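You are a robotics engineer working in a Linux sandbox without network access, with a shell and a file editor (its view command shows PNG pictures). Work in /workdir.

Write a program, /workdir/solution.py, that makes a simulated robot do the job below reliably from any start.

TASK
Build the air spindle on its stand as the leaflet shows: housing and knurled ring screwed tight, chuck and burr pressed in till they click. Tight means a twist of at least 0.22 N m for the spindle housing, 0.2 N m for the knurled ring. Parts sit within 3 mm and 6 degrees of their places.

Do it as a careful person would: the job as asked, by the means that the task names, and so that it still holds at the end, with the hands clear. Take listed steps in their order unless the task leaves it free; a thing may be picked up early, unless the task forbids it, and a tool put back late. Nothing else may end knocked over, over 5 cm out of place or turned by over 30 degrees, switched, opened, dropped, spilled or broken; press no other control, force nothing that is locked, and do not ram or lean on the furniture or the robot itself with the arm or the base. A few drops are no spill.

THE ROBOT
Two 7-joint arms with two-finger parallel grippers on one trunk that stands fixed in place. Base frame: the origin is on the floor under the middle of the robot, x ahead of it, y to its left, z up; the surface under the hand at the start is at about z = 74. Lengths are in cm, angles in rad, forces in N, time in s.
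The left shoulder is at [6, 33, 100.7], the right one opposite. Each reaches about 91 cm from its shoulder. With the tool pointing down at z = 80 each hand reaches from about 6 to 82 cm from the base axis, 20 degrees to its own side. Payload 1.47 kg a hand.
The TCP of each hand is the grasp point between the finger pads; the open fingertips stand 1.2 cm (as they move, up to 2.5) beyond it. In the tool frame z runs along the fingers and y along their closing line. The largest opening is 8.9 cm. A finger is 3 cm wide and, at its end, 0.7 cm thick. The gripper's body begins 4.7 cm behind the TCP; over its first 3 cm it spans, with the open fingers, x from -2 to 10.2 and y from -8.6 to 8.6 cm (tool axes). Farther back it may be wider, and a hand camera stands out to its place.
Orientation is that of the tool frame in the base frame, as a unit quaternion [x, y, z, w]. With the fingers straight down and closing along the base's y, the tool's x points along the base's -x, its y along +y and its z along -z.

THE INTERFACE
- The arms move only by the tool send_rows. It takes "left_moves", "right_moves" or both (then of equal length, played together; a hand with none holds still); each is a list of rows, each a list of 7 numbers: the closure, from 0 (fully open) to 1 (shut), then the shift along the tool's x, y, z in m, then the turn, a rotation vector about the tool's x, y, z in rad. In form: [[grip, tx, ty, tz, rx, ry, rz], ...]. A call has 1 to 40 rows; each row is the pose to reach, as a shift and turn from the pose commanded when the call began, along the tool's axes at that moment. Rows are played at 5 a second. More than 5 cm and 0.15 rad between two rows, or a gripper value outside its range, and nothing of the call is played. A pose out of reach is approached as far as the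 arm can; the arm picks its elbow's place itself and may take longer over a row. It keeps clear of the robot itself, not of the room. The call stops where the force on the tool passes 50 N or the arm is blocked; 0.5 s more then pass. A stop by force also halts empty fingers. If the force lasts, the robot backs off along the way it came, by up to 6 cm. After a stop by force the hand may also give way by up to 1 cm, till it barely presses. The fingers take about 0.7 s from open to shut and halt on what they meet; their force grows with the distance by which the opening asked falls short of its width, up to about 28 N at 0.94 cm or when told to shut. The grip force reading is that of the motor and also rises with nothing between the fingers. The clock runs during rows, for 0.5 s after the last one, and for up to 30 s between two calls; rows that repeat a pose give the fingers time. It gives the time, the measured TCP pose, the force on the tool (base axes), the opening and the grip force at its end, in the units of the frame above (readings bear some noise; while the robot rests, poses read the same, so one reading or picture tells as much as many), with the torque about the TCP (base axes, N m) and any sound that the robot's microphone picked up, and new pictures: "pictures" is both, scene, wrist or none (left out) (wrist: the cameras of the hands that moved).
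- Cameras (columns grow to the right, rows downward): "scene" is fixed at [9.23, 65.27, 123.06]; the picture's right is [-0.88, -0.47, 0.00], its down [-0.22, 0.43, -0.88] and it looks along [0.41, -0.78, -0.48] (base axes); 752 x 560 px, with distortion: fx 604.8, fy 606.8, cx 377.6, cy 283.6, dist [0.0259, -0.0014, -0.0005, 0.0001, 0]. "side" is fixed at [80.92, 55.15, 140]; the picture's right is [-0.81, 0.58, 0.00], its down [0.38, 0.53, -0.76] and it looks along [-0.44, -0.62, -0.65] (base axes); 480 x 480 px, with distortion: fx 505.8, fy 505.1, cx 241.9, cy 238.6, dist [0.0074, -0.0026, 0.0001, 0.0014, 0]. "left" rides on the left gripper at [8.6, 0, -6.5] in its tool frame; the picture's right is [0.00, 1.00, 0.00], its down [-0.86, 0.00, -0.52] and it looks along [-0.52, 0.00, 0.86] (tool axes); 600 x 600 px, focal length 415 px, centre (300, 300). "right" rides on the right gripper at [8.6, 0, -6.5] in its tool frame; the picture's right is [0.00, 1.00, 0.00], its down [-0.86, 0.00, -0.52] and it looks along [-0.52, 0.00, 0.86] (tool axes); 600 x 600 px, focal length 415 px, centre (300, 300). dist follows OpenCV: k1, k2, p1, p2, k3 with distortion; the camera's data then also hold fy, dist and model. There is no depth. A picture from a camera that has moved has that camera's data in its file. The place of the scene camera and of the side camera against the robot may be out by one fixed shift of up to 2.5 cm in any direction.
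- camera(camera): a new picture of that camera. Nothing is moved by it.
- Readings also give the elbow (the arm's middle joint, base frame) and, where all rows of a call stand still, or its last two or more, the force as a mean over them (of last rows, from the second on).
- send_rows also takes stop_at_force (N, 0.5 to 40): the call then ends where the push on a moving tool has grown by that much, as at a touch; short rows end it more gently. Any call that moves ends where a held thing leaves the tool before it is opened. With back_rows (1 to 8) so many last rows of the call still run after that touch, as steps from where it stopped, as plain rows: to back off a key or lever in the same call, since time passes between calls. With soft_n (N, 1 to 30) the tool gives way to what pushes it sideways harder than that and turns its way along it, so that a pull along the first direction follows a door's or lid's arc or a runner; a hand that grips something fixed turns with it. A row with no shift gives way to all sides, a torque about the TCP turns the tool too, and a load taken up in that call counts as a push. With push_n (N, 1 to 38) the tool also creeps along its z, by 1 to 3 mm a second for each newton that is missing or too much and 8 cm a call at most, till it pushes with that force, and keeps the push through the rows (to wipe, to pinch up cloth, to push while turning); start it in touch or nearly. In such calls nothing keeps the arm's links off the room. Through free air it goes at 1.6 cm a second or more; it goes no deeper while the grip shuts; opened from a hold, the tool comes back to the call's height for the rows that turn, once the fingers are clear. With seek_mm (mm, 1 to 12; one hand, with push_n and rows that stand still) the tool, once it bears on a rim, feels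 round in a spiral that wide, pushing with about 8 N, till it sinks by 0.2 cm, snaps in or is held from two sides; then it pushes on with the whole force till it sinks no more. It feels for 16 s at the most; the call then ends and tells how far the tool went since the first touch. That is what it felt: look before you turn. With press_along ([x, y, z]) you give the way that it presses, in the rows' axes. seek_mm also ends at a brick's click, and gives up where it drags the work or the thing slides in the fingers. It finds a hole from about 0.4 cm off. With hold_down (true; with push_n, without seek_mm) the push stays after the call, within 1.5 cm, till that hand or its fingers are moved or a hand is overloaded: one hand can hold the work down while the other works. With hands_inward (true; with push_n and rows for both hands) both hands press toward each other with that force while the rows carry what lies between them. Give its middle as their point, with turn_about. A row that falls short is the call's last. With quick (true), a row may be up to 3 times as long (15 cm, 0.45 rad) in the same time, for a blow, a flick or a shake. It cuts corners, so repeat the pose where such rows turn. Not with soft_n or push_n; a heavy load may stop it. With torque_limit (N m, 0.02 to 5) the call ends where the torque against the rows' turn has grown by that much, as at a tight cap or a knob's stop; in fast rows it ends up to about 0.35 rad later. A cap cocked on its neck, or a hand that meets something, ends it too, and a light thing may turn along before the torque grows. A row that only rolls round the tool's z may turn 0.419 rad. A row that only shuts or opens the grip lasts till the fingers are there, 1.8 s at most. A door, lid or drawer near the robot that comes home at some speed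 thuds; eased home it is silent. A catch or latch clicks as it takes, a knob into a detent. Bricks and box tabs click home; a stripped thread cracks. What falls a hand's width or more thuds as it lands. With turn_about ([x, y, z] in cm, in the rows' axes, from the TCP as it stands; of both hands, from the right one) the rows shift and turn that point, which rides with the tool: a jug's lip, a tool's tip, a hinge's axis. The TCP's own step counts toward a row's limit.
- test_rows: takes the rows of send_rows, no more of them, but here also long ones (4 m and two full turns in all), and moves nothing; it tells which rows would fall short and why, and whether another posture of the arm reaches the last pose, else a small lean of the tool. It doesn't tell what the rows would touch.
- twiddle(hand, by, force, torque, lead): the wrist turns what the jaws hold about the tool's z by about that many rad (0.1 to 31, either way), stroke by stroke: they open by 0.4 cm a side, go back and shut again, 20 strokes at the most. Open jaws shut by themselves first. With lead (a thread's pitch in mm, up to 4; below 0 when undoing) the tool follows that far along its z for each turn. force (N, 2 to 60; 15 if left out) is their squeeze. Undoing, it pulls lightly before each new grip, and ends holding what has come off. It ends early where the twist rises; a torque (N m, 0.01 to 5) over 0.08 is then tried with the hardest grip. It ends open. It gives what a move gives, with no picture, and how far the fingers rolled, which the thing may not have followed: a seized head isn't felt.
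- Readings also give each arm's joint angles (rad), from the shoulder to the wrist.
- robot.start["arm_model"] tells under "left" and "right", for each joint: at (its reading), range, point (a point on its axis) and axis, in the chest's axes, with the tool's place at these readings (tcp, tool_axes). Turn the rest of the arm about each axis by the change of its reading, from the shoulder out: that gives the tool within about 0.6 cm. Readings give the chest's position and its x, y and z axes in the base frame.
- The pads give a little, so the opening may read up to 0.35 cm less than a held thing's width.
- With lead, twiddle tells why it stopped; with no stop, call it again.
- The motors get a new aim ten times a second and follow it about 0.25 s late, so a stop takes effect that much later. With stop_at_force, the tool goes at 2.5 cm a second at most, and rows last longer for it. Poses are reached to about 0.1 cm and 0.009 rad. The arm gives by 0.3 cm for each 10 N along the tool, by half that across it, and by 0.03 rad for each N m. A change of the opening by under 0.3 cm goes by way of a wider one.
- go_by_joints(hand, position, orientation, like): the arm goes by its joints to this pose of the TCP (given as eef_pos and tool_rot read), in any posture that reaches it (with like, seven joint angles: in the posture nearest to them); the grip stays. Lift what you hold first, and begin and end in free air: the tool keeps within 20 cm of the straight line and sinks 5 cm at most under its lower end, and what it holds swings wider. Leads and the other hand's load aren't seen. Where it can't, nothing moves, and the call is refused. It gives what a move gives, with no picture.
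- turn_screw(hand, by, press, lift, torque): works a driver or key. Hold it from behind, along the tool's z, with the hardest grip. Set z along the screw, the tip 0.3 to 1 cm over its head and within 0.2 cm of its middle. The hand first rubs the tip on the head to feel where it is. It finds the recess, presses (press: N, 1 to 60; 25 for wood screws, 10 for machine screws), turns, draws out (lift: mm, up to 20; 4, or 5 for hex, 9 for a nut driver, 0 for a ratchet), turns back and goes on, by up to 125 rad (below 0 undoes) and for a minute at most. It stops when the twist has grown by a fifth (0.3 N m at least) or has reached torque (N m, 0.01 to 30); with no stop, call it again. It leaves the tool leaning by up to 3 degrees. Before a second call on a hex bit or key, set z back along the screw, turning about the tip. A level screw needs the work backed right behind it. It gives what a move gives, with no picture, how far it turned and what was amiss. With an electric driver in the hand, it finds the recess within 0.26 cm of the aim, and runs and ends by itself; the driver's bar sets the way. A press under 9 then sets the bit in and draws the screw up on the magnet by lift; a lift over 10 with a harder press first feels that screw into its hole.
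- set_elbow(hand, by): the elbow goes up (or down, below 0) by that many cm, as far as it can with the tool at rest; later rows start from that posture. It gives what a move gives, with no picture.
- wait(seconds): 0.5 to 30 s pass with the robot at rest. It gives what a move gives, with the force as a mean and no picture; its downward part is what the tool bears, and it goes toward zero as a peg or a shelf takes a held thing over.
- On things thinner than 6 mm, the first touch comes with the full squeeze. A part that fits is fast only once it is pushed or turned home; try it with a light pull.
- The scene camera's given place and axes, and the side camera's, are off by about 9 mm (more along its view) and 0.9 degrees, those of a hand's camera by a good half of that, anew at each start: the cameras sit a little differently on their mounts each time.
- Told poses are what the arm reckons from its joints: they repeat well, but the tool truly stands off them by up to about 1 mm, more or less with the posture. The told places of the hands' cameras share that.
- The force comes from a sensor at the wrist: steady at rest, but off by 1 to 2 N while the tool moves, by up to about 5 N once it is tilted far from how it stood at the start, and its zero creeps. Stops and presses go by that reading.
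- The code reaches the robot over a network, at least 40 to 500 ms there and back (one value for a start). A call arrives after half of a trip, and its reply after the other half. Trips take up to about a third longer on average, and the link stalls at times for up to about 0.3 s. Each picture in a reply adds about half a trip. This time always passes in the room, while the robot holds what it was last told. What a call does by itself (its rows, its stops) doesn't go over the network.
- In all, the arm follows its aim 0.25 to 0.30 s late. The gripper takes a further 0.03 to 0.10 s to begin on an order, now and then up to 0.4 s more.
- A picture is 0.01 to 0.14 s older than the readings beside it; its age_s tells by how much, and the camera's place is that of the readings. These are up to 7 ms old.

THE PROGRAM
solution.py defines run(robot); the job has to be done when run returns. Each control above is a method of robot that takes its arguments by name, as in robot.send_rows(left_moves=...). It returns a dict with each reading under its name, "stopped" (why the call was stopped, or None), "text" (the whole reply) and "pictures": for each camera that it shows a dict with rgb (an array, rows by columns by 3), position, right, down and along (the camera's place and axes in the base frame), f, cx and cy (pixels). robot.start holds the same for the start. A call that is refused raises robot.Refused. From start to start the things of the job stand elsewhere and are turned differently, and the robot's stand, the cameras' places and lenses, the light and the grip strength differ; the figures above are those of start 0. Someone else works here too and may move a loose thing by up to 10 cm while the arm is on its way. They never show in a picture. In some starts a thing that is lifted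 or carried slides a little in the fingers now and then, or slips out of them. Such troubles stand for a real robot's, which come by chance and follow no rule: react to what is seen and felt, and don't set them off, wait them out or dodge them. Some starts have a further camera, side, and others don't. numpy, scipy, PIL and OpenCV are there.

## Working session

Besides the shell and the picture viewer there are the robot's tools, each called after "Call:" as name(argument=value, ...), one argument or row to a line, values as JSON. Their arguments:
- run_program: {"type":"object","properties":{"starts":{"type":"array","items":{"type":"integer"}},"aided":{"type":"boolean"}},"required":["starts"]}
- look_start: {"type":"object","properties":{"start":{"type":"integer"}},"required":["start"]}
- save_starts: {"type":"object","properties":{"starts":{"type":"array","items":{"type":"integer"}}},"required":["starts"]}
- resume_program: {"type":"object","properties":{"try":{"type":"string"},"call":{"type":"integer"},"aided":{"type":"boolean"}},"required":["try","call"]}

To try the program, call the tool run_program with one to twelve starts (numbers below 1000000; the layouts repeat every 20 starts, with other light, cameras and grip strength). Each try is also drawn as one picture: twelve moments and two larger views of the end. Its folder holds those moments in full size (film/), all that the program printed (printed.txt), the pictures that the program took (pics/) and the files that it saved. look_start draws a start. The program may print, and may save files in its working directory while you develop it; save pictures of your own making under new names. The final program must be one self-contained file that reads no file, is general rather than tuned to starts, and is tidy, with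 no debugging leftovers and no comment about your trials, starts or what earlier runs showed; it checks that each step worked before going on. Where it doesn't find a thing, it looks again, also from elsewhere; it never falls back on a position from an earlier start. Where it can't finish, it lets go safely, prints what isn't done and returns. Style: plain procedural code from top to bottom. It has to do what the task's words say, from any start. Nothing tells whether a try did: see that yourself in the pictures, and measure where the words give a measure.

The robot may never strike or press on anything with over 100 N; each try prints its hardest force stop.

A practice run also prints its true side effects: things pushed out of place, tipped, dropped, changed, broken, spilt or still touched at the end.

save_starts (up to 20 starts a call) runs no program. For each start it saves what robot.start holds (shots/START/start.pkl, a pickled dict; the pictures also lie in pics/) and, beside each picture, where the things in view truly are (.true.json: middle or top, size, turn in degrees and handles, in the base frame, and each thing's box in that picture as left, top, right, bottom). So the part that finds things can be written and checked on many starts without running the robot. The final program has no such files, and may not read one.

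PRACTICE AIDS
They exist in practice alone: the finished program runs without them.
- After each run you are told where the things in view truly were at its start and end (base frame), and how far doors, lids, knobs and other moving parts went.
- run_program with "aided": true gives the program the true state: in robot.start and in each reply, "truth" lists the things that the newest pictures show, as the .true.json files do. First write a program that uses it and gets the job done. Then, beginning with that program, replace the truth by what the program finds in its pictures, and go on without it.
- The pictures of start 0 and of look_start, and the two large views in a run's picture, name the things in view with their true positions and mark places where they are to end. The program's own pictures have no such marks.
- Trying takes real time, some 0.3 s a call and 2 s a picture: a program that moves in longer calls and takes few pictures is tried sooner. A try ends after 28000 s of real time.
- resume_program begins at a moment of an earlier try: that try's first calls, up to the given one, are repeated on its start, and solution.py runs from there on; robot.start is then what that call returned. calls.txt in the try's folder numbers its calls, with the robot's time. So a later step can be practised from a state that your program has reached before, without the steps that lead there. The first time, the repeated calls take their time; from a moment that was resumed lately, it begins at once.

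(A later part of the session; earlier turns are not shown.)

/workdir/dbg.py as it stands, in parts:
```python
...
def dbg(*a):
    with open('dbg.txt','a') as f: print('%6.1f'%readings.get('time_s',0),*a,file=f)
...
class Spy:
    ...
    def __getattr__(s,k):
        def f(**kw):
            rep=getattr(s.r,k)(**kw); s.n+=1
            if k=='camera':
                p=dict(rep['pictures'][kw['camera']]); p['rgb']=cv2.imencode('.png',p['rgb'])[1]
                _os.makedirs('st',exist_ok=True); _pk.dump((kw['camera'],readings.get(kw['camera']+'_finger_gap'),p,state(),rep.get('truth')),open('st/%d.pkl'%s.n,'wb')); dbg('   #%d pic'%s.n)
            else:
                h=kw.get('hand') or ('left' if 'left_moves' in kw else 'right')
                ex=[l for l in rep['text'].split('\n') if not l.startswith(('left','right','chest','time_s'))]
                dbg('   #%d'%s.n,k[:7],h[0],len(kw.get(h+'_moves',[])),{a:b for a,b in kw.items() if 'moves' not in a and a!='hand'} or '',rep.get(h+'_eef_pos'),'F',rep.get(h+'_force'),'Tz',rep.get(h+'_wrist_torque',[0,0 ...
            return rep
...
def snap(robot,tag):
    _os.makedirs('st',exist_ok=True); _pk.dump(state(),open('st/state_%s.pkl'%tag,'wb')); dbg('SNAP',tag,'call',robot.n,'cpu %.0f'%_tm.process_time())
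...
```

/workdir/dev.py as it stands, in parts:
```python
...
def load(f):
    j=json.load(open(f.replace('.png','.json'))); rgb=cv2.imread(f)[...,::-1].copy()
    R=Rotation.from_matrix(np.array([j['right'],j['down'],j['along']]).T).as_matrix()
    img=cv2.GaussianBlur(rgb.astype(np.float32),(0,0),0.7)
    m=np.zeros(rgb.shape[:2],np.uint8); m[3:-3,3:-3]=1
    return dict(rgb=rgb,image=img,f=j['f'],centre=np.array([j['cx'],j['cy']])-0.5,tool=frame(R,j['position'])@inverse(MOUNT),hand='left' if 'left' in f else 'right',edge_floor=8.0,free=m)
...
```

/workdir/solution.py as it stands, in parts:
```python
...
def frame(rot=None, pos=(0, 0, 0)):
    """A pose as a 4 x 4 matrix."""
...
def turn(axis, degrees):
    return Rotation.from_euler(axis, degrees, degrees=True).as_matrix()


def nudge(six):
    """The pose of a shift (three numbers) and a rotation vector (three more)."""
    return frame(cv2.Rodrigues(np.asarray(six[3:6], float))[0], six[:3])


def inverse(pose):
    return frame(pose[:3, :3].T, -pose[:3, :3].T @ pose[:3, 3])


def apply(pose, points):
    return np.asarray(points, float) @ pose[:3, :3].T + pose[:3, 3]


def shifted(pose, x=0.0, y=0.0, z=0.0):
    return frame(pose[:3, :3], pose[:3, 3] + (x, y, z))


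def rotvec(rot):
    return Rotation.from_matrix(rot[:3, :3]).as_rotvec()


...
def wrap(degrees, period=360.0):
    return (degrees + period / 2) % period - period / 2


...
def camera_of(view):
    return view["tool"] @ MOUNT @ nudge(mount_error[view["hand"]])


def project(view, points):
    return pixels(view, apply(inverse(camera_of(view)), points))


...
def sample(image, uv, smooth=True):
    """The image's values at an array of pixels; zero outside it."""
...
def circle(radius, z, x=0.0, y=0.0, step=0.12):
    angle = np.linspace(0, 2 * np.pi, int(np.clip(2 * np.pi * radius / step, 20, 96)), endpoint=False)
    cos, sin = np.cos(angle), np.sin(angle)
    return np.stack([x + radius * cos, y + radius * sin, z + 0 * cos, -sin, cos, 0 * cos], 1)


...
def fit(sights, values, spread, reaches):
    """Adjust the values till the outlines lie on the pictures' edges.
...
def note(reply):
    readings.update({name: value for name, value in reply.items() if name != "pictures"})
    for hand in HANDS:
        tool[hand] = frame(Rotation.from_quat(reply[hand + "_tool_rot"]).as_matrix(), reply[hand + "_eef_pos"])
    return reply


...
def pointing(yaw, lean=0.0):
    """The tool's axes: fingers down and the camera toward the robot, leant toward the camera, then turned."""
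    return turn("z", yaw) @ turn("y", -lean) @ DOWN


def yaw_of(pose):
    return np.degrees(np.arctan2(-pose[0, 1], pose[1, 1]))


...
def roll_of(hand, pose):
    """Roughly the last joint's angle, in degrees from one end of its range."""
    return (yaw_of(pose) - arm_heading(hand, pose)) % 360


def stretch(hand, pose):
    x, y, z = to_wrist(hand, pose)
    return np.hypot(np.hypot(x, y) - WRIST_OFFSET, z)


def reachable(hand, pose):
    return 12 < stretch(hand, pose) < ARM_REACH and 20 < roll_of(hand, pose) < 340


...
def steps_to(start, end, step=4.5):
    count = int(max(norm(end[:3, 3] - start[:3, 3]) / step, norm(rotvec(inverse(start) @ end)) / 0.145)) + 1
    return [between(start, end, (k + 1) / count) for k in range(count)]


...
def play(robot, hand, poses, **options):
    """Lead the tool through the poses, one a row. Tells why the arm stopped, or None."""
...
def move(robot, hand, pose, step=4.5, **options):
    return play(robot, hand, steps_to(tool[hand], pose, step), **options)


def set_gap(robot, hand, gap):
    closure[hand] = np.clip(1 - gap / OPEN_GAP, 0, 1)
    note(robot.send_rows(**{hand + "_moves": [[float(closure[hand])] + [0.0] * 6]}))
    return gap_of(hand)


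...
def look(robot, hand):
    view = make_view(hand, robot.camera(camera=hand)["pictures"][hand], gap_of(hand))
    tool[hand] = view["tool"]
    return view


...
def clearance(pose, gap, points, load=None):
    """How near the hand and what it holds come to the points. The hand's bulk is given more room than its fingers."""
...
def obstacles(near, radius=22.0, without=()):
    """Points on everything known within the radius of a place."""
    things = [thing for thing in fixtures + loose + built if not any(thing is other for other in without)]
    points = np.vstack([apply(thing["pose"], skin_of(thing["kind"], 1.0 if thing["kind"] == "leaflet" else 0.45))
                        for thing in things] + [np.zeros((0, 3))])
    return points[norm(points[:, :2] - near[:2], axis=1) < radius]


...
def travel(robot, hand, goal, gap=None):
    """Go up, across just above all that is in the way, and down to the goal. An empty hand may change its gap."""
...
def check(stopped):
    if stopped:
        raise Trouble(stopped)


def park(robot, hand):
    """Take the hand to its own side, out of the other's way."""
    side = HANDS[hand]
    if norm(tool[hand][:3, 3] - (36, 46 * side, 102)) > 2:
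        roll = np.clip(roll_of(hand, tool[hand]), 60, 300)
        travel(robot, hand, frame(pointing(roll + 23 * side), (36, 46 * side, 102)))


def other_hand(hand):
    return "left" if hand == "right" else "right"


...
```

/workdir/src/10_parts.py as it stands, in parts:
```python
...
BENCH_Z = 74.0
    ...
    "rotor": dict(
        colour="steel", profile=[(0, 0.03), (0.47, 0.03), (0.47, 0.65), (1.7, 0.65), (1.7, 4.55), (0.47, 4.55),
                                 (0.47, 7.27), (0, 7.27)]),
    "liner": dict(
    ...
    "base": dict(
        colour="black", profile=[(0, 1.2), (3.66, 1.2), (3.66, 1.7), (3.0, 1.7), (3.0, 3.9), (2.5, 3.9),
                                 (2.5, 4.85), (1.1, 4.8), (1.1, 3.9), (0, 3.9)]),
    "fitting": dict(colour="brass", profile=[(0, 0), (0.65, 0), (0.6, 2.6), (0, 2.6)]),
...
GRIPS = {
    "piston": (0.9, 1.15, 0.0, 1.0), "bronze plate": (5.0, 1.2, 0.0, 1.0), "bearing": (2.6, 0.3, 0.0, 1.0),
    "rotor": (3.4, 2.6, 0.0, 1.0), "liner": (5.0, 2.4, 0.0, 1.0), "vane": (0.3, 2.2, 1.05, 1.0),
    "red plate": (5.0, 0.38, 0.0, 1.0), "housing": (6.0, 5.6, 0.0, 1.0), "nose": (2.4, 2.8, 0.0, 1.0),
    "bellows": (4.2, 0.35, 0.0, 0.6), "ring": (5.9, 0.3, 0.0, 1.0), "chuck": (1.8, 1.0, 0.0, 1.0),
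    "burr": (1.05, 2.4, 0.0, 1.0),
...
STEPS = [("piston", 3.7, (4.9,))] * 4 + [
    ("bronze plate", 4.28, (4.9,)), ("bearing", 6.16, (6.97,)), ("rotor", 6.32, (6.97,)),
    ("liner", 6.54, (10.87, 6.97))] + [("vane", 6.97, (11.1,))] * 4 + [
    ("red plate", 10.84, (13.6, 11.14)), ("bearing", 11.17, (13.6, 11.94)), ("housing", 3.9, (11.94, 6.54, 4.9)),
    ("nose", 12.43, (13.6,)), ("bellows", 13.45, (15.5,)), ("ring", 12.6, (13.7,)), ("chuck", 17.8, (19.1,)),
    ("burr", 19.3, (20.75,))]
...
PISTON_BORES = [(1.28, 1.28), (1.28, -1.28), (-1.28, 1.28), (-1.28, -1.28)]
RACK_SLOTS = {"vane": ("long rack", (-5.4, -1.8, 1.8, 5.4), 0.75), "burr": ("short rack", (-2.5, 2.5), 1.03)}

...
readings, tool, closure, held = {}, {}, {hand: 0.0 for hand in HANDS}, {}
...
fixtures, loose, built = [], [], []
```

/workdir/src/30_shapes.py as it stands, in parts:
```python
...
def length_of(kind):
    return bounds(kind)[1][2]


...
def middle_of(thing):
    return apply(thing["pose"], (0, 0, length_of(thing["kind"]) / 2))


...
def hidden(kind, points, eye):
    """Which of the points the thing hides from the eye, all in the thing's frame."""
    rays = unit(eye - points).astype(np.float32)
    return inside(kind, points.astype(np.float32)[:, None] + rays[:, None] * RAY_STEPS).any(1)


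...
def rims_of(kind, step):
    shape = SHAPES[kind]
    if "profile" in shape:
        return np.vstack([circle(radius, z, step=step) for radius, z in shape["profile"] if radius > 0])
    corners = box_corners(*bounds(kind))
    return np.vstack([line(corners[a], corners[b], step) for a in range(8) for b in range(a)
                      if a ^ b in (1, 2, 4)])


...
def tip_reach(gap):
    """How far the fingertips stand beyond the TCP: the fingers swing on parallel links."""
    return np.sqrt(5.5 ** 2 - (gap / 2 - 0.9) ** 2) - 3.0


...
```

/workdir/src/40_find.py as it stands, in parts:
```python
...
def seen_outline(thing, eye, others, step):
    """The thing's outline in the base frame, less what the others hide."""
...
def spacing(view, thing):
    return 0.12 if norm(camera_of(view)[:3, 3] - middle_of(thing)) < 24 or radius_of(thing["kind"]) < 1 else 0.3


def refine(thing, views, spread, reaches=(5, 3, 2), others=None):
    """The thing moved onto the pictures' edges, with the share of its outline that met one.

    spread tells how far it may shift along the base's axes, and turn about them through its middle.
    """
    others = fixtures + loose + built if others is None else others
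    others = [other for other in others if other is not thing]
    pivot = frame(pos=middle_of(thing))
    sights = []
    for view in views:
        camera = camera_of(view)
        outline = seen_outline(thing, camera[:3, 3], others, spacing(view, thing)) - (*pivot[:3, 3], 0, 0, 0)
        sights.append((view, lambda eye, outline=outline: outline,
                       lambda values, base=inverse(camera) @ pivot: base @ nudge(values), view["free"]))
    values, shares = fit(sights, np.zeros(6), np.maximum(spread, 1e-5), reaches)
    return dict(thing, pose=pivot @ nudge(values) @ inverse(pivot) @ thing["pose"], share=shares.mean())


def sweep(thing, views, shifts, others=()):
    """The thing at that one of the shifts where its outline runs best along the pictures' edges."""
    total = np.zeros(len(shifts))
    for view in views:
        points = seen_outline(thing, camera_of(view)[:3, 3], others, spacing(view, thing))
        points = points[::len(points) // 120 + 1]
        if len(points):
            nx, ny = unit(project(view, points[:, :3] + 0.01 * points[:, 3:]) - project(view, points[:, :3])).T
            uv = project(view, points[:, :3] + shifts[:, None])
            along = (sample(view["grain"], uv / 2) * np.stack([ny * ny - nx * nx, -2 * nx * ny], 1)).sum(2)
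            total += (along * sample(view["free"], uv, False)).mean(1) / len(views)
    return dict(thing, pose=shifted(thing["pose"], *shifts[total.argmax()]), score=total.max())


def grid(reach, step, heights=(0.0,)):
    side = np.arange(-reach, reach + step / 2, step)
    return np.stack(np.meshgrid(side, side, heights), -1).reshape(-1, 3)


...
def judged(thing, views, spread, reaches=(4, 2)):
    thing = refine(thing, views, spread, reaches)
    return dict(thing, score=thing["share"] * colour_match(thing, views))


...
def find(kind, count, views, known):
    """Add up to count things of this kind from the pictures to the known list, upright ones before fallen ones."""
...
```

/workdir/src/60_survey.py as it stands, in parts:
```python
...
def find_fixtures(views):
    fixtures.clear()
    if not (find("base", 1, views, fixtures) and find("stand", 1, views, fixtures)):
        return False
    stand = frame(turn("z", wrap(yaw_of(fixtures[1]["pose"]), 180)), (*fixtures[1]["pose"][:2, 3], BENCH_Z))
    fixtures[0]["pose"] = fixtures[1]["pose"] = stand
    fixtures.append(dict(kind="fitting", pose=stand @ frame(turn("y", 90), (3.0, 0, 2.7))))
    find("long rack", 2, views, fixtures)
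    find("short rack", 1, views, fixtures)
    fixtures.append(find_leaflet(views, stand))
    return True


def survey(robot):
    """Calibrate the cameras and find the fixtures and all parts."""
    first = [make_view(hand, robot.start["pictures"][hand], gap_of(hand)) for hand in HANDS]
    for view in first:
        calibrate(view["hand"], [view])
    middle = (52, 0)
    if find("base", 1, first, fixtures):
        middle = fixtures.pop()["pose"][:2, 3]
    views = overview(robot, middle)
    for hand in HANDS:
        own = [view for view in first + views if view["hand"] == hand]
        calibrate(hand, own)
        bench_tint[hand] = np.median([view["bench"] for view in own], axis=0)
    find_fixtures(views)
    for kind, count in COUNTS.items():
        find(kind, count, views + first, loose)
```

View /workdir/v/a.png

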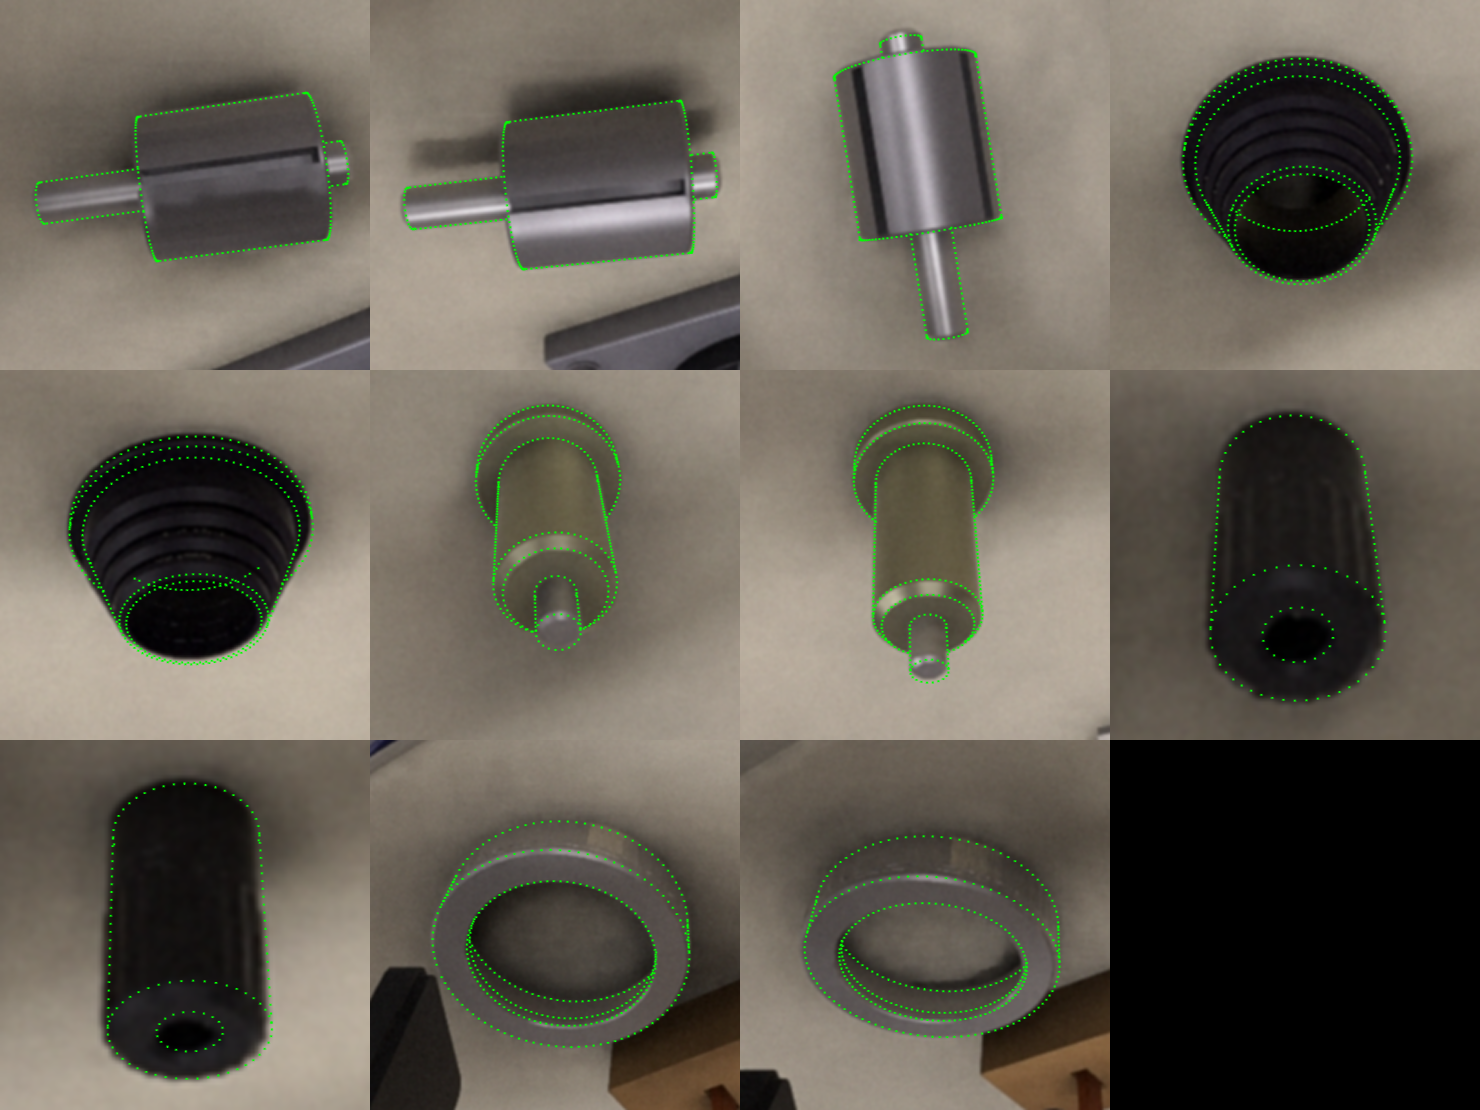

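```bash
cd /workdir; python3 - <<'EOF'
import re
def sub(f,a,b,n=1):
    s=open(f).read(); assert s.count(a)>=1,(f,a); open(f,'w').write(s.replace(a,b))
P='src/10_parts.py'
sub(P,'''profile=[(0, 0.03), (0.47, 0.03), (0.47, 0.65), (1.7, 0.65), (1.7, 4.55), (0.47, 4.55),
                                 (0.47, 7.27), (0, 7.27)]),''','''profile=[(0, 0), (0.4, 0), (0.49, 0.1), (0.49, 0.78), (1.69, 0.78), (1.69, 4.66), (0.49, 4.66),
                                 (0.49, 7.2), (0.4, 7.3), (0, 7.3)]),''')
sub(P,'"vane": (0.3, 2.2, 1.05, 1.0)','"vane": (0.3, 2.6, 1.2, 1.0)')
sub(P,'''profile=[(0, 1.2), (3.66, 1.2), (3.66, 1.7), (3.0, 1.7), (3.0, 3.9), (2.5, 3.9),
                                 (2.5, 4.85), (1.1, 4.8), (1.1, 3.9), (0, 3.9)]),''','''profile=[(0, 1.2), (3.66, 1.2), (3.66, 1.55), (3.0, 1.6), (3.0, 3.9), (2.49, 3.9),
                                 (2.49, 4.85), (1.1, 4.8), (1.1, 2.9), (0, 2.9)]),''')
sub(P,'''RACK_SLOTS =''','''SLOT_SPAN, SLOT_WIDTH = (0.66, 1.69), 0.38
RACK_SLOTS =''')
sub('src/30_shapes.py','''    if "profile" in shape:
        return np.vstack([circle(radius, z, step=step) for radius, z in shape["profile"] if radius > 0])
''','''    if "profile" in shape:
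        rims = [circle(radius, z, step=step) for radius, z in shape["profile"] if radius > 0]
        return np.vstack(rims + [circle(0.473, 4.8, x, y, step) for x, y in PISTON_BORES if kind == "base"])
''')
F='src/40_find.py'
s=open(F).read(); a=s.index('def refine('); b=s.index('def sweep(')
s=s[:a]+'''def correction(things, views, spread, reaches, others):
    """The motion that takes the things, all together, onto the pictures' edges, and the share of their outline that met one.

    spread tells how far they may shift along the base's axes, and turn about them through the first one's middle.
    """
    pivot = frame(pos=middle_of(things[0]))
    sights = []
    for view in views:
        camera = camera_of(view)
        outline = np.vstack([seen_outline(thing, camera[:3, 3], others, spacing(view, thing)) for thing in things])
        sights.append((view, lambda eye, outline=outline - (*pivot[:3, 3], 0, 0, 0): outline,
                       lambda values, base=inverse(camera) @ pivot: base @ nudge(values), view["free"]))
    values, shares = fit(sights, np.zeros(6), np.maximum(spread, 1e-5), reaches)
    return pivot @ nudge(values) @ inverse(pivot), shares.mean()


def refine(thing, views, spread, reaches=(5, 3, 2), others=None):
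    motion, share = correction([thing], views, spread, reaches, fixtures + loose + built if others is None else others)
    return dict(thing, pose=motion @ thing["pose"], share=share)


'''+s[b:]
open(F,'w').write(s)
S='src/60_survey.py'
sub(S,'''    if not (find("base", 1, views, fixtures) and find("stand", 1, views, fixtures)):
        return False
    stand = frame(turn("z", wrap(yaw_of(fixtures[1]["pose"]), 180)), (*fixtures[1]["pose"][:2, 3], BENCH_Z))
    fixtures[0]["pose"] = fixtures[1]["pose"] = stand
''','''    if not find("stand", 1, views, fixtures):
        return False
    stand = frame(turn("z", wrap(yaw_of(fixtures[0]["pose"]), 180)), (*fixtures[0]["pose"][:2, 3], BENCH_Z))
    fixtures[:] = [dict(kind="stand", pose=stand), dict(kind="base", pose=stand)]
''')
sub(S,'if find("base", 1, first','if find("stand", 1, first')
EOF
cat > ed.py <<'EOF'
def sub(f,a,b):
    f=F(f); s=open(f).read(); assert s.count(a)==1,(f,s.count(a),a); open(f,'w').write(s.replace(a,b))
def F(f):
    import glob; return glob.glob(f'/workdir/src/{f}*.py')[0] if f[:1].isdigit() else f
def fn(f,new,after=None):
    """replace (or add after another) each top-level function in new"""
    import re
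    f=F(f); s=open(f).read()
    for blk in re.split(r'\n\n\n+',new.strip('\n')):
        name=re.search(r'^def (\w+)',blk,re.M).group(1)
        pat=lambda n:re.search(r'^(@.*\n)?def %s\(.*?(?=\n\n\n|\n*\Z)'.replace('(@.*\\n)?','(@[^\\n]*\\n)?')%n,s,re.M|re.S)
        m=pat(name)
        if m: s=s[:m.start()]+blk+s[m.end():]
        elif after: m=pat(after); s=s[:m.end()]+'\n\n\n'+blk+s[m.end():]
        else: s=s.rstrip('\n')+'\n\n\n'+blk+'\n\n\n'
        after=name
    open(f,'w').write(s)
def rm(f,*names):
    import re
    f=F(f); s=open(f).read()
    for n in names:
        s,k=re.subn(r'^(@[^\n]*\n)?def %s\(.*?(\n\n\n|\Z)'%n,'',s,flags=re.M|re.S); assert k==1,n
    open(f,'w').write(s)
EOF
cat > src/70_pick.py <<'EOF'
# ---------------------------------------------------------------- picking parts up

def room_at(pose, gap, points, load=None):
    """The least clearance of the hand on its way straight down to the pose."""
    return min(clearance(shifted(pose, z=z), gap, points, load) for z in (0, 2.5, 5))


def upright_grasp(part, yaw, lean=0.0, slide=0.0):
    """The tool's pose for a part that stands the right way up; slide moves it along the fingers' width."""
    width, height, offset, _ = GRIPS[part["kind"]]
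    axes, tip = pointing(yaw, lean), tip_reach(width)
    if lean == 0:
        return part["pose"] @ frame(axes, (0, 0, height) - axes @ (offset + slide, 0, tip))
    corner = axes @ (1.6 * np.sign(lean), 0, tip)
    aside = turn("z", yaw) @ (np.sign(lean) * (abs(lean) - 45) / 50, 0, 0)
    return part["pose"] @ frame(axes, aside + (0, 0, max(0.15, height - 0.7)) - corner)


def grasps(part):
    """The ways of taking a part as (cost, pose of the tool), the plainest first."""
    kind = part["kind"]
    yaws = (0, 180) if kind == "vane" else range(0, 360, 15)
    slides = (0, 0.6, -0.6) if kind not in ("vane", "housing", "ring", "piston") else (0,)
    found = [(2 * abs(slide), upright_grasp(part, yaw, 0, slide)) for slide in slides for yaw in yaws]
    return found + [(4 + abs(lean) / 30, upright_grasp(part, yaw, lean)) for lean in (-15, 15, -30, -45) for yaw in yaws]


def plan_pick(part, hands):
    """The best hand, pose and opening for taking a part, or None. hands tells what each hand costs."""
    width = GRIPS[part["kind"]][0]
    points, best = obstacles(middle_of(part), 26, [part]), (np.inf, None)
    for cost, pose in grasps(part):
        for hand, penalty in hands.items():
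            total = cost + penalty + abs(roll_of(hand, pose) - roll_of(hand, tool[hand])) / 400 + stretch(hand, pose) / 60
            if total < best[0] and reachable(hand, pose) and reachable(hand, shifted(pose, z=8)):
                for margin in (0.7, 0.4):
                    room = room_at(pose, width + 2 * margin, points)
                    full = total + (0.7 - margin) * 2 + 3 * max(0, 1.2 - room) ** 2
                    if room > 0.15 and full < best[0]:
                        best = (full, (hand, pose, width + 2 * margin))
    return best[1]


def in_hand(hand, view=None):
    return dict(kind=held[hand]["kind"], pose=(view["tool"] if view else tool[hand]) @ held[hand]["grip"])


def measure_grip(hand, view, spread, reaches=(5, 3, 2)):
    """The held part as the picture shows it in the tool's frame."""
    return refine(dict(kind=held[hand]["kind"], pose=held[hand]["grip"]), [dict(view, tool=np.eye(4))], spread, reaches, [])


def pick(robot, part, hands):
    kind = part["kind"]
    width, height, _, squeeze = GRIPS[kind]
    hand, pose, gap = plan_pick(part, hands)
    park(robot, other_hand(hand))
    travel(robot, hand, shifted(pose, z=max(3.5, length_of(kind) - height + 1.0)), gap)
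    view = look(robot, hand)
    loose[:] = [thing for thing in loose if thing is not part]
    seen = judged(sweep(part, [view], grid(0.6, 0.1)), [view], (1, 1, 0, 0, 0, 0))
    dbg("PICK", kind, hand, "seen", seen["pose"][:3, 3], seen["pose"][:3, 3] - part["pose"][:3, 3], "%.2f" % seen["score"])
    pose = seen["pose"] @ inverse(part["pose"]) @ pose
    above = shifted(pose, z=tool[hand][2, 3] - pose[2, 3] - 0.3)
    check(play(robot, hand, [above] + steps_to(above, pose, 1.0), stop_at_force=6))
    got = set_gap(robot, hand, width - squeeze)
    view = look(robot, hand)
    grip = inverse(view["tool"]) @ seen["pose"]
    held[hand] = dict(kind=kind, grip=shifted(grip, y=-grip[1, 3]))
    measured = measure_grip(hand, view, (0.2, 0.03, 0, 0, 0, 0))
    dbg("  gap", got, "grip", grip[:3, 3], "->", measured["pose"][:3, 3], "%.2f" % measured["share"])
    held[hand]["grip"] = measured["pose"]
    return hand


EOF
cat > m1.py <<'EOF'
NAMES={'float piston':'piston','bronze end plate':'bronze plate','red end plate':'red plate','ball bearing':'bearing','slotted rotor':'rotor','motor liner':'liner','spindle nose':'nose','rubber bellows':'bellows','fibre vane':'vane'}
def show_truth(robot):
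    st=fixtures[0]['pose'][:3,3]
    dbg('  TRUTH',[(NAMES[t['name']],np.round(np.array(t['centre'])-(0,0,74+t['size'][2]/2),2).tolist(),t['tilt'])+((t['yaw'],) if 'rotor' in t['name'] or 'vane' in t['name'] else ()) for t in sorted(robot.truth or [],key=lambda t:t['centre'][2]) if norm(np.array(t['centre'][:2])-st[:2])<3.5][-4:])
def slot_yaw(rotor,view):
    a=np.radians(np.arange(0,360,2)); tot=0
    for r in (0.95,1.2,1.45):
        pts=np.stack([r*np.cos(a),r*np.sin(a),4.66+0*a],1); ok=~hidden('rotor',pts,apply(inverse(rotor['pose']),camera_of(view)[:3,3]))
        uv=project(view,apply(rotor['pose'],pts)); ok&=sample(view['free'],uv,False)>0; g=sample(view['image'],uv).mean(1); tot+=(np.maximum(np.median(g[ok])-g,0)*ok*np.exp(4j*a)).sum()
    return np.degrees(np.angle(tot))/4
def put(robot,hand,step):
    kind,home,rims=step; k=sum(t['kind']==kind for t in built); load=held[hand]; width=GRIPS[kind][0]
    def seat():
        st=fixtures[0]['pose']
        if kind=='piston': return st@frame(pos=(*PISTON_BORES[k],home))
        if kind=='vane': return [t for t in built if t['kind']=='rotor'][0]['pose']@frame(turn('z',90*k))@frame(pos=(1.2,0,0.9))
        return st@frame(pos=(0,0,home))
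    pts=obstacles(seat()[:3,3],22,built+fixtures[:3]); best=[]
    for yaw in (yaw_of(seat())+np.arange(0,360,90 if kind=='piston' else 15) if kind!='vane' else [yaw_of(seat())]):
        R=pointing(yaw); P=frame(R,seat()[:3,3]-R@load['grip'][:3,3])
        best.append((3*max(0,1.5-room_at(P,width+1,pts))+abs(roll_of(hand,P)-roll_of(hand,tool[hand]))/400+10*(not reachable(hand,P)),yaw))
    R=pointing(min(best)[1])
    top=max([4.9]+[t['pose'][2,3]+length_of(t['kind'])-74 for t in built if not(kind=='vane' and t['kind']=='rotor') and kind!='piston'])
    def goal(z): return frame(R,np.r_[seat()[:2,3],74+z]-R@load['grip'][:3,3])
    travel(robot,hand,goal(top+1.0))
    for it in range(3):
        view=look(robot,hand); m=measure_grip(hand,view,(0.2,0.03,0,0,0,0)); m2=measure_grip(hand,view,(0.3,0.05,0.3,0.02,0.1,0))
        dbg('  inhand',m['pose'][:3,3]-load['grip'][:3,3],'%.2f'%m['share'],'free',m2['pose'][:3,3]-load['grip'][:3,3],np.degrees(rotvec(m2['pose']@inverse(load['grip']))))
        load['grip']=m['pose']; oth=fixtures+loose+built+[in_hand(hand)]
        a,sa=correction(fixtures[1::-1],[view],(.5,.5,0,0,0,0),(6,4,2,2),oth)
        for t in fixtures[:3]+built: t['pose']=a@t['pose']
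        b,sb=correction(built[:-4:-1],[view],(.3,.3,0,0,0,0),(4,2,2),oth) if built else (np.eye(4),0)
        if kind=='vane' and it==0:
            ro=[t for t in built if t['kind']=='rotor'][0]; dy=slot_yaw(ro,view); dbg('  dyaw',dy); ro['pose']=ro['pose']@frame(turn('z',dy)); R=pointing(yaw_of(seat()))
        err=(seat()-in_hand(hand)['pose'])[:2,3]
        dbg('  stand',a[:2,3],'%.2f'%sa,'top',b[:2,3],'%.2f'%sb,'err',err)
        if norm(err)<0.05 or it==2: break
        play(robot,hand,[goal(top+(0.7,0.4)[it])]*2)
    low=max(home-1.5, top-GRIPS[kind][1]+0.15 if kind=='vane' else 0)
    st=play(robot,hand,steps_to(goal(top+0.3),goal(low),0.25),stop_at_force=4)
    view=look(robot,hand); foot=in_hand(hand)['pose']; dbg('PUT',kind,'foot %.2f'%(foot[2,3]-74),'xy',(foot-seat())[:2,3],'tips %.2f'%(foot[2,3]-74+GRIPS[kind][1])); show_truth(robot)
    if kind in ('housing','ring','chuck','burr'): snap(robot,kind); return False
    set_gap(robot,hand,width+0.7); held.pop(hand)
    built.append(dict(kind=kind,pose=frame(seat()[:3,:3],(*seat()[:2,3],foot[2,3]))))
    move(robot,hand,shifted(tool[hand],z=max(3,length_of(kind)-GRIPS[kind][1]+2)),1.5)
    view=look(robot,hand); show_truth(robot)
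    for t in robot.truth:
        if NAMES[t['name']]==kind and norm(np.array(t['centre'])-middle_of(built[-1]))<1.6: built[-1]['pose'][2,3]=t['centre'][2]-t['size'][2]/2
    r=refine(built[-1],[view],(0,0,.5,0,0,0)); dbg('  seen z %.2f'%(r['pose'][2,3]-74),'%.2f'%r['share'])
    if kind in('rotor','liner'):
        ro=[t for t in built if t['kind']=='rotor'][0]; ro['pose']=ro['pose']@frame(turn('z',slot_yaw(ro,view))); dbg('  rotor yaw',yaw_of(ro['pose']))
    return True
def run(robot):
    robot=Spy(robot); note(robot.start)
    survey(robot); snap(robot,'survey')
    for i,step in enumerate(STEPS):
        part=[t for t in loose if t['kind']==step[0]][0]
        hand=pick(robot,part,{'left':0,'right':0})
        if not put(robot,hand,step): return
        snap(robot,str(i))
EOF
python3 - <<'EOF'
import sys; sys.path.insert(0,'/workdir')
from ed import *
sub('/workdir/dbg.py',"if k=='camera':\n","if k=='camera':\n                s.truth=rep.get('truth')\n")
sub('/workdir/dbg.py',"s.n=0","s.n=0; s.truth=None")
EOF
cat src/*.py dbg.py m1.py > solution.py; python3 -c "import solution"
```

```text
(no output)
```

Call:
run_program(
  starts=[5,7],
  aided=true,
)

```text
start 5: the program crashed; ended at 336 s after 195 calls; force stops 0; side effects: none; picture: runs/007_start5/film.png
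truly, at the start (base frame, cm): float piston middle [42.0, 30.7, 75.0], turned -39.0 degrees; fibre vane middle [33.5, -20.6, 76.7], turned 0.0 degrees; float piston middle [24.5, -3.2, 75.0], turned -96.0 degrees; fibre vane middle [33.5, -24.2, 76.7], turned 0.0 degrees; float piston middle [54.2, -10.0, 75.0], turned 136.0 degrees; fibre vane middle [33.5, -27.8, 76.7], turned 0.0 degrees; float piston middle [35.8, 3.8, 75.0], turned -114.0 degrees; fibre vane middle [33.5, -31.4, 76.7], turned 0.0 degrees; bronze end plate middle [30.4, -8.9, 75.4], turned -174.0 degrees; red end plate middle [59.9, -18.4, 74.5], turned -73.0 degrees; ball bearing middle [51.3, 11.4, 74.4], turned -165.0 degrees; ball bearing middle [47.4, 21.9, 74.4], turned -91.0 degrees; slotted rotor middle [58.2, -3.2, 77.7], turned 136.0 degrees; motor liner middle [44.1, 8.9, 76.3], turned 28.0 degrees; spindle nose middle [60.4, -9.4, 77.3], turned 19.0 degrees; rubber bellows middle [48.2, -18.0, 75.2], turned 54.0 degrees
truly, at the end (base frame, cm): float piston middle [44.3, -7.2, 79.0], turned -81.0 degrees; fibre vane middle [45.2, -3.9, 84.5], turned 40.0 degrees; float piston middle [46.7, -4.8, 79.0], turned -147.0 degrees; fibre vane middle [46.3, -6.7, 82.0], turned 136.0 degrees; float piston middle [44.2, -4.7, 79.0], turned 106.0 degrees; fibre vane middle [38.6, -14.7, 74.1], turned -155.0 degrees; float piston middle [46.8, -7.3, 79.0], turned -128.0 degrees; fibre vane middle [44.4, -4.9, 82.0], turned -44.0 degrees; bronze end plate middle [37.1, -1.6, 75.4], turned -176.0 degrees; red end plate middle [59.9, -18.4, 74.5], turned -73.0 degrees; ball bearing middle [51.3, 11.4, 74.4], turned -165.0 degrees; ball bearing middle [45.5, -5.9, 79.4], turned -121.0 degrees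; slotted rotor middle [45.5, -5.9, 82.9], turned 137.0 degrees; motor liner middle [45.4, -5.8, 82.2], turned 17.0 degrees; spindle nose middle [60.4, -9.4, 77.3], turned 19.0 degrees; rubber bellows middle [48.2, -18.0, 75.2], turned 54.0 degrees
Traceback (most recent call last):
  File "solution.py", line 1102, in run
    if not put(robot,hand,step): return
           ~~~^^^^^^^^^^^^^^^^^
  File "solution.py", line 1068, in put
    travel(robot,hand,goal(top+1.0))
    ~~~~~~^^^^^^^^^^^^^^^^^^^^^^^^^^
  File "solution.py", line 869, in travel
    check(play(robot, hand, rise + rise[-1:] + across + across[-1:] + fall + fall[-1:]))
    ~~~~~^^^^^^^^^^^^^^^^^^^^^^^^^^^^^^^^^^^^^^^^^^^^^^^^^^^^^^^^^^^^^^^^^^^^^^^^^^^^^^^
  File "solution.py", line 876, in check
    raise Trouble(stopped)
<run_path>.Trouble: stopped in row 16 (right hand): the held thing left the tool; the commanded pose is now the measured one

start 7: the program crashed; ended at 108 s after 56 calls; force stops 0; side effects: none; picture: runs/007_start7/film.png
truly, at the start (base frame, cm): float piston middle [56.4, 3.1, 75.0], turned -166.0 degrees; fibre vane middle [38.5, -20.6, 76.7], turned 0.0 degrees; float piston middle [57.8, 11.0, 75.0], turned -130.0 degrees; fibre vane middle [38.5, -24.2, 76.7], turned 0.0 degrees; float piston middle [60.7, 18.2, 75.0], turned -131.0 degrees; fibre vane middle [38.5, -27.8, 76.7], turned 0.0 degrees; float piston middle [31.5, -7.3, 75.0], turned -51.0 degrees; fibre vane middle [38.5, -31.4, 76.7], turned 0.0 degrees; bronze end plate middle [39.7, -3.4, 75.4], turned -5.0 degrees; red end plate middle [65.8, -24.5, 74.5], turned -90.0 degrees; ball bearing middle [37.8, -12.7, 74.4], turned -95.0 degrees; ball bearing middle [58.1, 29.6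, 74.4], turned -47.0 degrees; slotted rotor middle [43.3, -26.4, 77.7], turned -99.0 degrees; motor liner middle [32.7, 29.1, 76.3], turned -154.0 degrees; spindle nose middle [51.8, 4.3, 77.3], turned 107.0 degrees; rubber bellows middle [32.2, -23.3, 75.2], turned -107.0 degrees
truly, at the end (base frame, cm): float piston middle [51.8, -7.3, 79.0], turned -135.0 degrees; fibre vane middle [38.5, -20.6, 76.7], turned 0.0 degrees; float piston middle [57.8, 11.0, 75.0], turned -130.0 degrees; fibre vane middle [38.5, -24.2, 76.7], turned 0.0 degrees; float piston middle [49.2, -4.7, 79.0], turned -162.0 degrees; fibre vane middle [38.5, -27.8, 76.7], turned 0.0 degrees; float piston middle [67.3, -6.8, 74.5], turned -123.0 degrees; fibre vane middle [38.5, -31.4, 76.7], turned 0.0 degrees; bronze end plate middle [39.7, -3.4, 75.4], turned -5.0 degrees; red end plate middle [65.8, -24.5, 74.5], turned -90.0 degrees; ball bearing middle [37.8, -12.7, 74.4], turned -95.0 degrees; ball bearing middle [58.1, 29.6, 74.4], turned -47.0 degrees; slotted rotor middle [43.3, -26.4, 77.7], turned -99.0 degrees; motor liner middle [32.7, 29.1, 76.3], turned -154.0 degrees; spindle nose middle [60.0, 8.0, 77.3], turned 105.0 degrees; rubber bellows middle [32.2, -23.3, 75.2], turned -107.0 degrees
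Traceback (most recent call last):
  File "solution.py", line 1101, in run
    hand=pick(robot,part,{'left':0,'right':0})
  File "solution.py", line 1005, in pick
    check(play(robot, hand, [above] + steps_to(above, pose, 1.0), stop_at_force=6))
    ~~~~~^^^^^^^^^^^^^^^^^^^^^^^^^^^^^^^^^^^^^^^^^^^^^^^^^^^^^^^^^^^^^^^^^^^^^^^^^^
  File "solution.py", line 876, in check
    raise Trouble(stopped)
<run_path>.Trouble: stopped in row 2 (left hand): the force on the tool changed by as much as was asked; the commanded pose now lies on the row's line, as far along as the tool got
```

```bash
cd /workdir; grep -v '   #' runs/007_start5/dbg.txt | grep -v inhand | cut -c1-230 | sed 's/  */ /g' | awk '/TRUTH/{n++; if(n%2)next} 1' | grep -v SNAP | head -120
```

```text
 46.9 PICK piston right seen [24.34 -3.05 74.11] [-0.15 0.04 -0. ] 0.95
 50.5 gap 0.87 grip [-0.03 -0.11 3.61] -> [ 0.02 -0. 3.61] 0.72
 54.0 stand [-0.13 -0.05] 0.58 top [0. 0.] 0.00 err [-0.18 -0.09]
 55.5 stand [-0.01 -0.02] 0.56 top [0. 0.] 0.00 err [ 0.01 -0.03]
 57.1 PUT piston foot 5.05 xy [0.04 0.03] tips 6.20
 60.2 TRUTH [('piston', [46.8, -4.8, 4.0], 0)]
 60.2 seen z 3.93 0.82
 70.7 PICK piston left seen [35.76 3.7 74.05] [ 0.05 -0.12 -0. ] 0.93
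 74.5 gap 0.87 grip [-0.03 0.06 3.65] -> [-0.04 0. 3.65] 0.66
 77.8 stand [ 0.08 -0.06] 0.57 top [ 0.02 -0.18] 0.53 err [ 0.13 -0.09]
 79.2 stand [-0.01 0.02] 0.60 top [-0.02 -0.18] 0.58 err [-0.04 -0.02]
 81.8 PUT piston foot 4.04 xy [-0.01 -0.1 ] tips 5.19
 84.6 TRUTH [('piston', [46.8, -4.8, 4.0], 0), ('piston', [46.8, -7.3, 4.0], 0)]
 84.6 seen z 3.86 0.69
 95.2 PICK piston right seen [54.2 -9.91 73.91] [-0.03 0.04 0. ] 0.95
 99.1 gap 0.87 grip [0. 0.04 3.62] -> [-0.03 -0. 3.62] 0.85
 102.3 stand [-0.04 0.02] 0.62 top [0.06 0.02] 0.57 err [-0. 0.08]
 103.8 stand [0.01 0.02] 0.59 top [-0.03 0. ] 0.58 err [-0.07 -0.02]
 105.2 stand [-0.01 0.01] 0.58 top [-0.02 -0.02] 0.54 err [0.05 0.04]
 107.8 PUT piston foot 3.93 xy [-0. 0.01] tips 5.08
 110.5 TRUTH [('piston', [46.8, -4.8, 4.0], 0), ('piston', [44.2, -4.7, 4.0], 0), ('piston', [46.8, -7.3, 4.0], 0)]
 110.5 seen z 3.85 0.82
 119.5 PICK piston left seen [42.04 30.67 73.98] [ 0.04 -0.03 -0. ] 0.82
 123.1 gap 0.87 grip [-0.07 0.04 3.72] -> [-0.07 -0. 3.72] 1.00
 127.4 stand [ 0.04 -0.04] 0.54 top [-0.03 -0.1 ] 0.73 err [ 0.11 -0.01]
 128.9 stand [-0.03 -0.01] 0.50 top [-0.03 -0.11] 0.74 err [ 0.02 -0.05]
 130.3 stand [ 0.01 -0. ] 0.53 top [-0.03 -0.1 ] 0.74 err [-0. 0.08]
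 132.9 PUT piston foot 3.94 xy [ 0.08 -0.02] tips 5.09
 135.7 TRUTH [('piston', [44.2, -7.3, 4.0], 0), ('piston', [46.8, -4.8, 4.0], 0), ('piston', [44.2, -4.7, 4.0], 0), ('piston', [46.8, -7.3, 4.0], 0)]
 135.7 seen z 3.90 0.31
 146.5 PICK bronze plate right seen [30.71 -8.28 73.97] [0.5 0.6 0. ] 0.00
 150.7 gap 4.0 grip [-0. 0. 3.48] -> [-0.02 0. 3.48] 0.00
 153.9 stand [-0.01 0.06] 0.56 top [-0.03 0.02] 0.69 err [-0.05 0.08]
 155.4 stand [0. 0.02] 0.54 top [0.09 0.02] 0.87 err [0.03 0. ]
 158.9 PUT bronze plate foot 3.97 xy [0.09 0.03] tips 5.17
 161.6 TRUTH [('piston', [44.2, -7.3, 4.0], 0), ('piston', [46.8, -4.8, 4.0], 0), ('piston', [44.2, -4.7, 4.0], 0), ('piston', [46.8, -7.3, 4.0], 0)]
 161.6 seen z 3.90 0.13
 171.4 PICK bearing left seen [47.38 21.95 73.93] [ 0.09 0.01 -0. ] 0.77
 175.2 gap 2.6 grip [ 0.08 -0.02 2.81] -> [ 0.05 -0. 2.81] 0.77
 179.1 stand [ 0.01 -0.04] 0.51 top [0.04 0. ] 0.18 err [0.05 0.05]
 180.6 stand [ 0.01 -0.04] 0.49 top [ 0.01 -0. ] 0.18 err [-0.01 -0.09]
 182.1 stand [-0.01 0.01] 0.47 top [ 0. -0.] 0.18 err [0. 0.02]
 185.0 PUT bearing foot 5.64 xy [ 0.05 -0.06] tips 5.94
 187.7 TRUTH [('piston', [46.8, -4.7, 4.0], 0), ('piston', [44.2, -4.7, 4.0], 0), ('piston', [46.8, -7.3, 4.0], 0), ('bearing', [45.5, -6.0, 5.0], 0)]
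 187.7 seen z 4.83 1.00
 198.3 PICK rotor right seen [58.23 -3.13 74. ] [ 0.13 0.04 -0. ] 0.58
 202.8 gap 3.41 grip [-0.01 0.02 5.05] -> [-0.06 0. 5.05] 0.61
 205.8 stand [0. 0.09] 0.57 top [ 0.04 -0.06] 0.28 err [-0.05 0.14]
 207.4 stand [-0.01 0. ] 0.58 top [-0.03 -0.04] 0.24 err [-0.01 0.05]
 208.8 stand [0.01 0. ] 0.56 top [-0.05 -0.01] 0.23 err [ 0.04 -0.06]
 211.7 PUT rotor foot 5.24 xy [ 0.02 -0.06] tips 7.84
 214.9 TRUTH [('piston', [44.2, -4.7, 4.0], 0), ('piston', [46.8, -7.3, 4.0], 0), ('bearing', [45.5, -6.0, 5.0], 0), ('rotor', [45.5, -6.0, 5.25], 0, 136.0)]
 214.9 seen z 5.17 0.58
 214.9 rotor yaw -42.21699833947527
 224.7 PICK liner left seen [44.06 8.89 73.97] [ 0.05 -0.04 -0. ] 0.56
 228.3 gap 4.96 grip [0.01 0.03 4.71] -> [-0.01 0.01 4.71] 0.42
 232.0 stand [-0.02 -0.07] 0.61 top [0.04 0.05] 0.39 err [-0.06 -0.06]
 233.4 stand [ 0.01 -0. ] 0.55 top [0.04 0.03] 0.43 err [-0. 0.01]
 240.8 PUT liner foot 5.96 xy [-0.06 -0.06] tips 8.36
 243.5 TRUTH [('piston', [46.8, -7.3, 4.0], 0), ('bearing', [45.5, -6.0, 5.0], 0), ('liner', [45.2, -6.0, 5.9], 3), ('rotor', [45.5, -6.0, 5.25], 0, 136.0)]
 243.5 seen z 5.94 0.33
 243.5 rotor yaw -43.77094079075463
 253.7 PICK vane right seen [ 33.3 -24.14 74.75] [-0.19 -0.02 -0. ] 0.77
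 257.4 gap 0.28 grip [1.25 0.04 5.04] -> [1.27 0.01 5.04] 0.66
 263.8 dyaw 1.519644638882462
 263.8 stand [ 0.01 -0.02] 0.58 top [0.01 0. ] 0.29 err [ 0.15 -0.03]
 265.3 stand [-0.01 -0.01] 0.58 top [ 0.01 -0. ] 0.28 err [-0.04 0. ]
 268.9 PUT vane foot 8.06 xy [0.04 0.01] tips 10.66
 271.7 TRUTH [('bearing', [45.5, -5.9, 5.0], 0), ('vane', [46.3, -6.7, 6.1], 0, 136.0), ('liner', [45.4, -5.8, 5.9], 3), ('rotor', [45.5, -5.9, 5.25], 0, 137.0)]
 271.7 seen z 8.06 0.00
 275.5 PICK vane right seen [ 33.32 -20.57 74.75] [-0.16 -0.04 -0. ] 0.93
 279.2 gap 0.31 grip [1.22 0.02 5.03] -> [1.22 0.02 5.03] 0.55
 290.6 dyaw -4.360852572757319
 290.6 stand [0.04 0.07] 0.60 top [-0.01 0.02] 0.25 err [ 0.09 -0.1 ]
 292.1 stand [-0.02 -0. ] 0.62 top [0.02 0. ] 0.30 err [0.03 0.04]
 293.6 stand [0.01 0.02] 0.59 top [0.03 0.01] 0.33 err [-0.06 -0.07]
 297.2 PUT vane foot 9.92 xy [ 0.02 -0.04] tips 12.52
 300.1 TRUTH [('vane', [46.3, -6.7, 6.1], 0, 136.0), ('liner', [45.4, -5.8, 5.9], 3), ('rotor', [45.5, -5.9, 5.25], 0, 137.0), ('vane', [45.3, -3.8, 8.6], 76, 36.0)]
 300.1 seen z 9.92 0.05
 306.4 PICK vane right seen [ 33.19 -31.35 74.75] [-0.27 -0.04 -0. ] 0.69
 310.2 gap 0.28 grip [1.17 0. 5.06] -> [1.2 0. 5.06] 0.63
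 314.5 dyaw 6.780226157204994
 314.5 stand [-0.03 0.01] 0.67 top [-0.06 0.04] 0.36 err [-0.18 -0.08]
 316.0 stand [-0.01 0.01] 0.68 top [-0.04 0.11] 0.46 err [0.04 0.04]
 317.5 stand [-0.01 -0.02] 0.68 top [-0.03 0.12] 0.45 err [-0.06 -0.01]
 321.0 PUT vane foot 11.30 xy [-0.05 -0. ] tips 13.90
 323.8 TRUTH [('vane', [44.4, -4.9, 6.1], 0, -44.0), ('liner', [45.4, -5.8, 5.9], 2), ('rotor', [45.5, -5.9, 5.25], 0, 137.0), ('vane', [45.2, -3.9, 8.6], 77, 40.0)]
 323.8 seen z 11.40 0.27
 327.8 PICK vane right seen [ 33.41 -27.75 74.75] [-0.06 -0.03 0. ] 0.74
 331.4 gap 0.28 grip [ 1.2 -0. 5.07] -> [1.24 0. 5.07] 0.60
```

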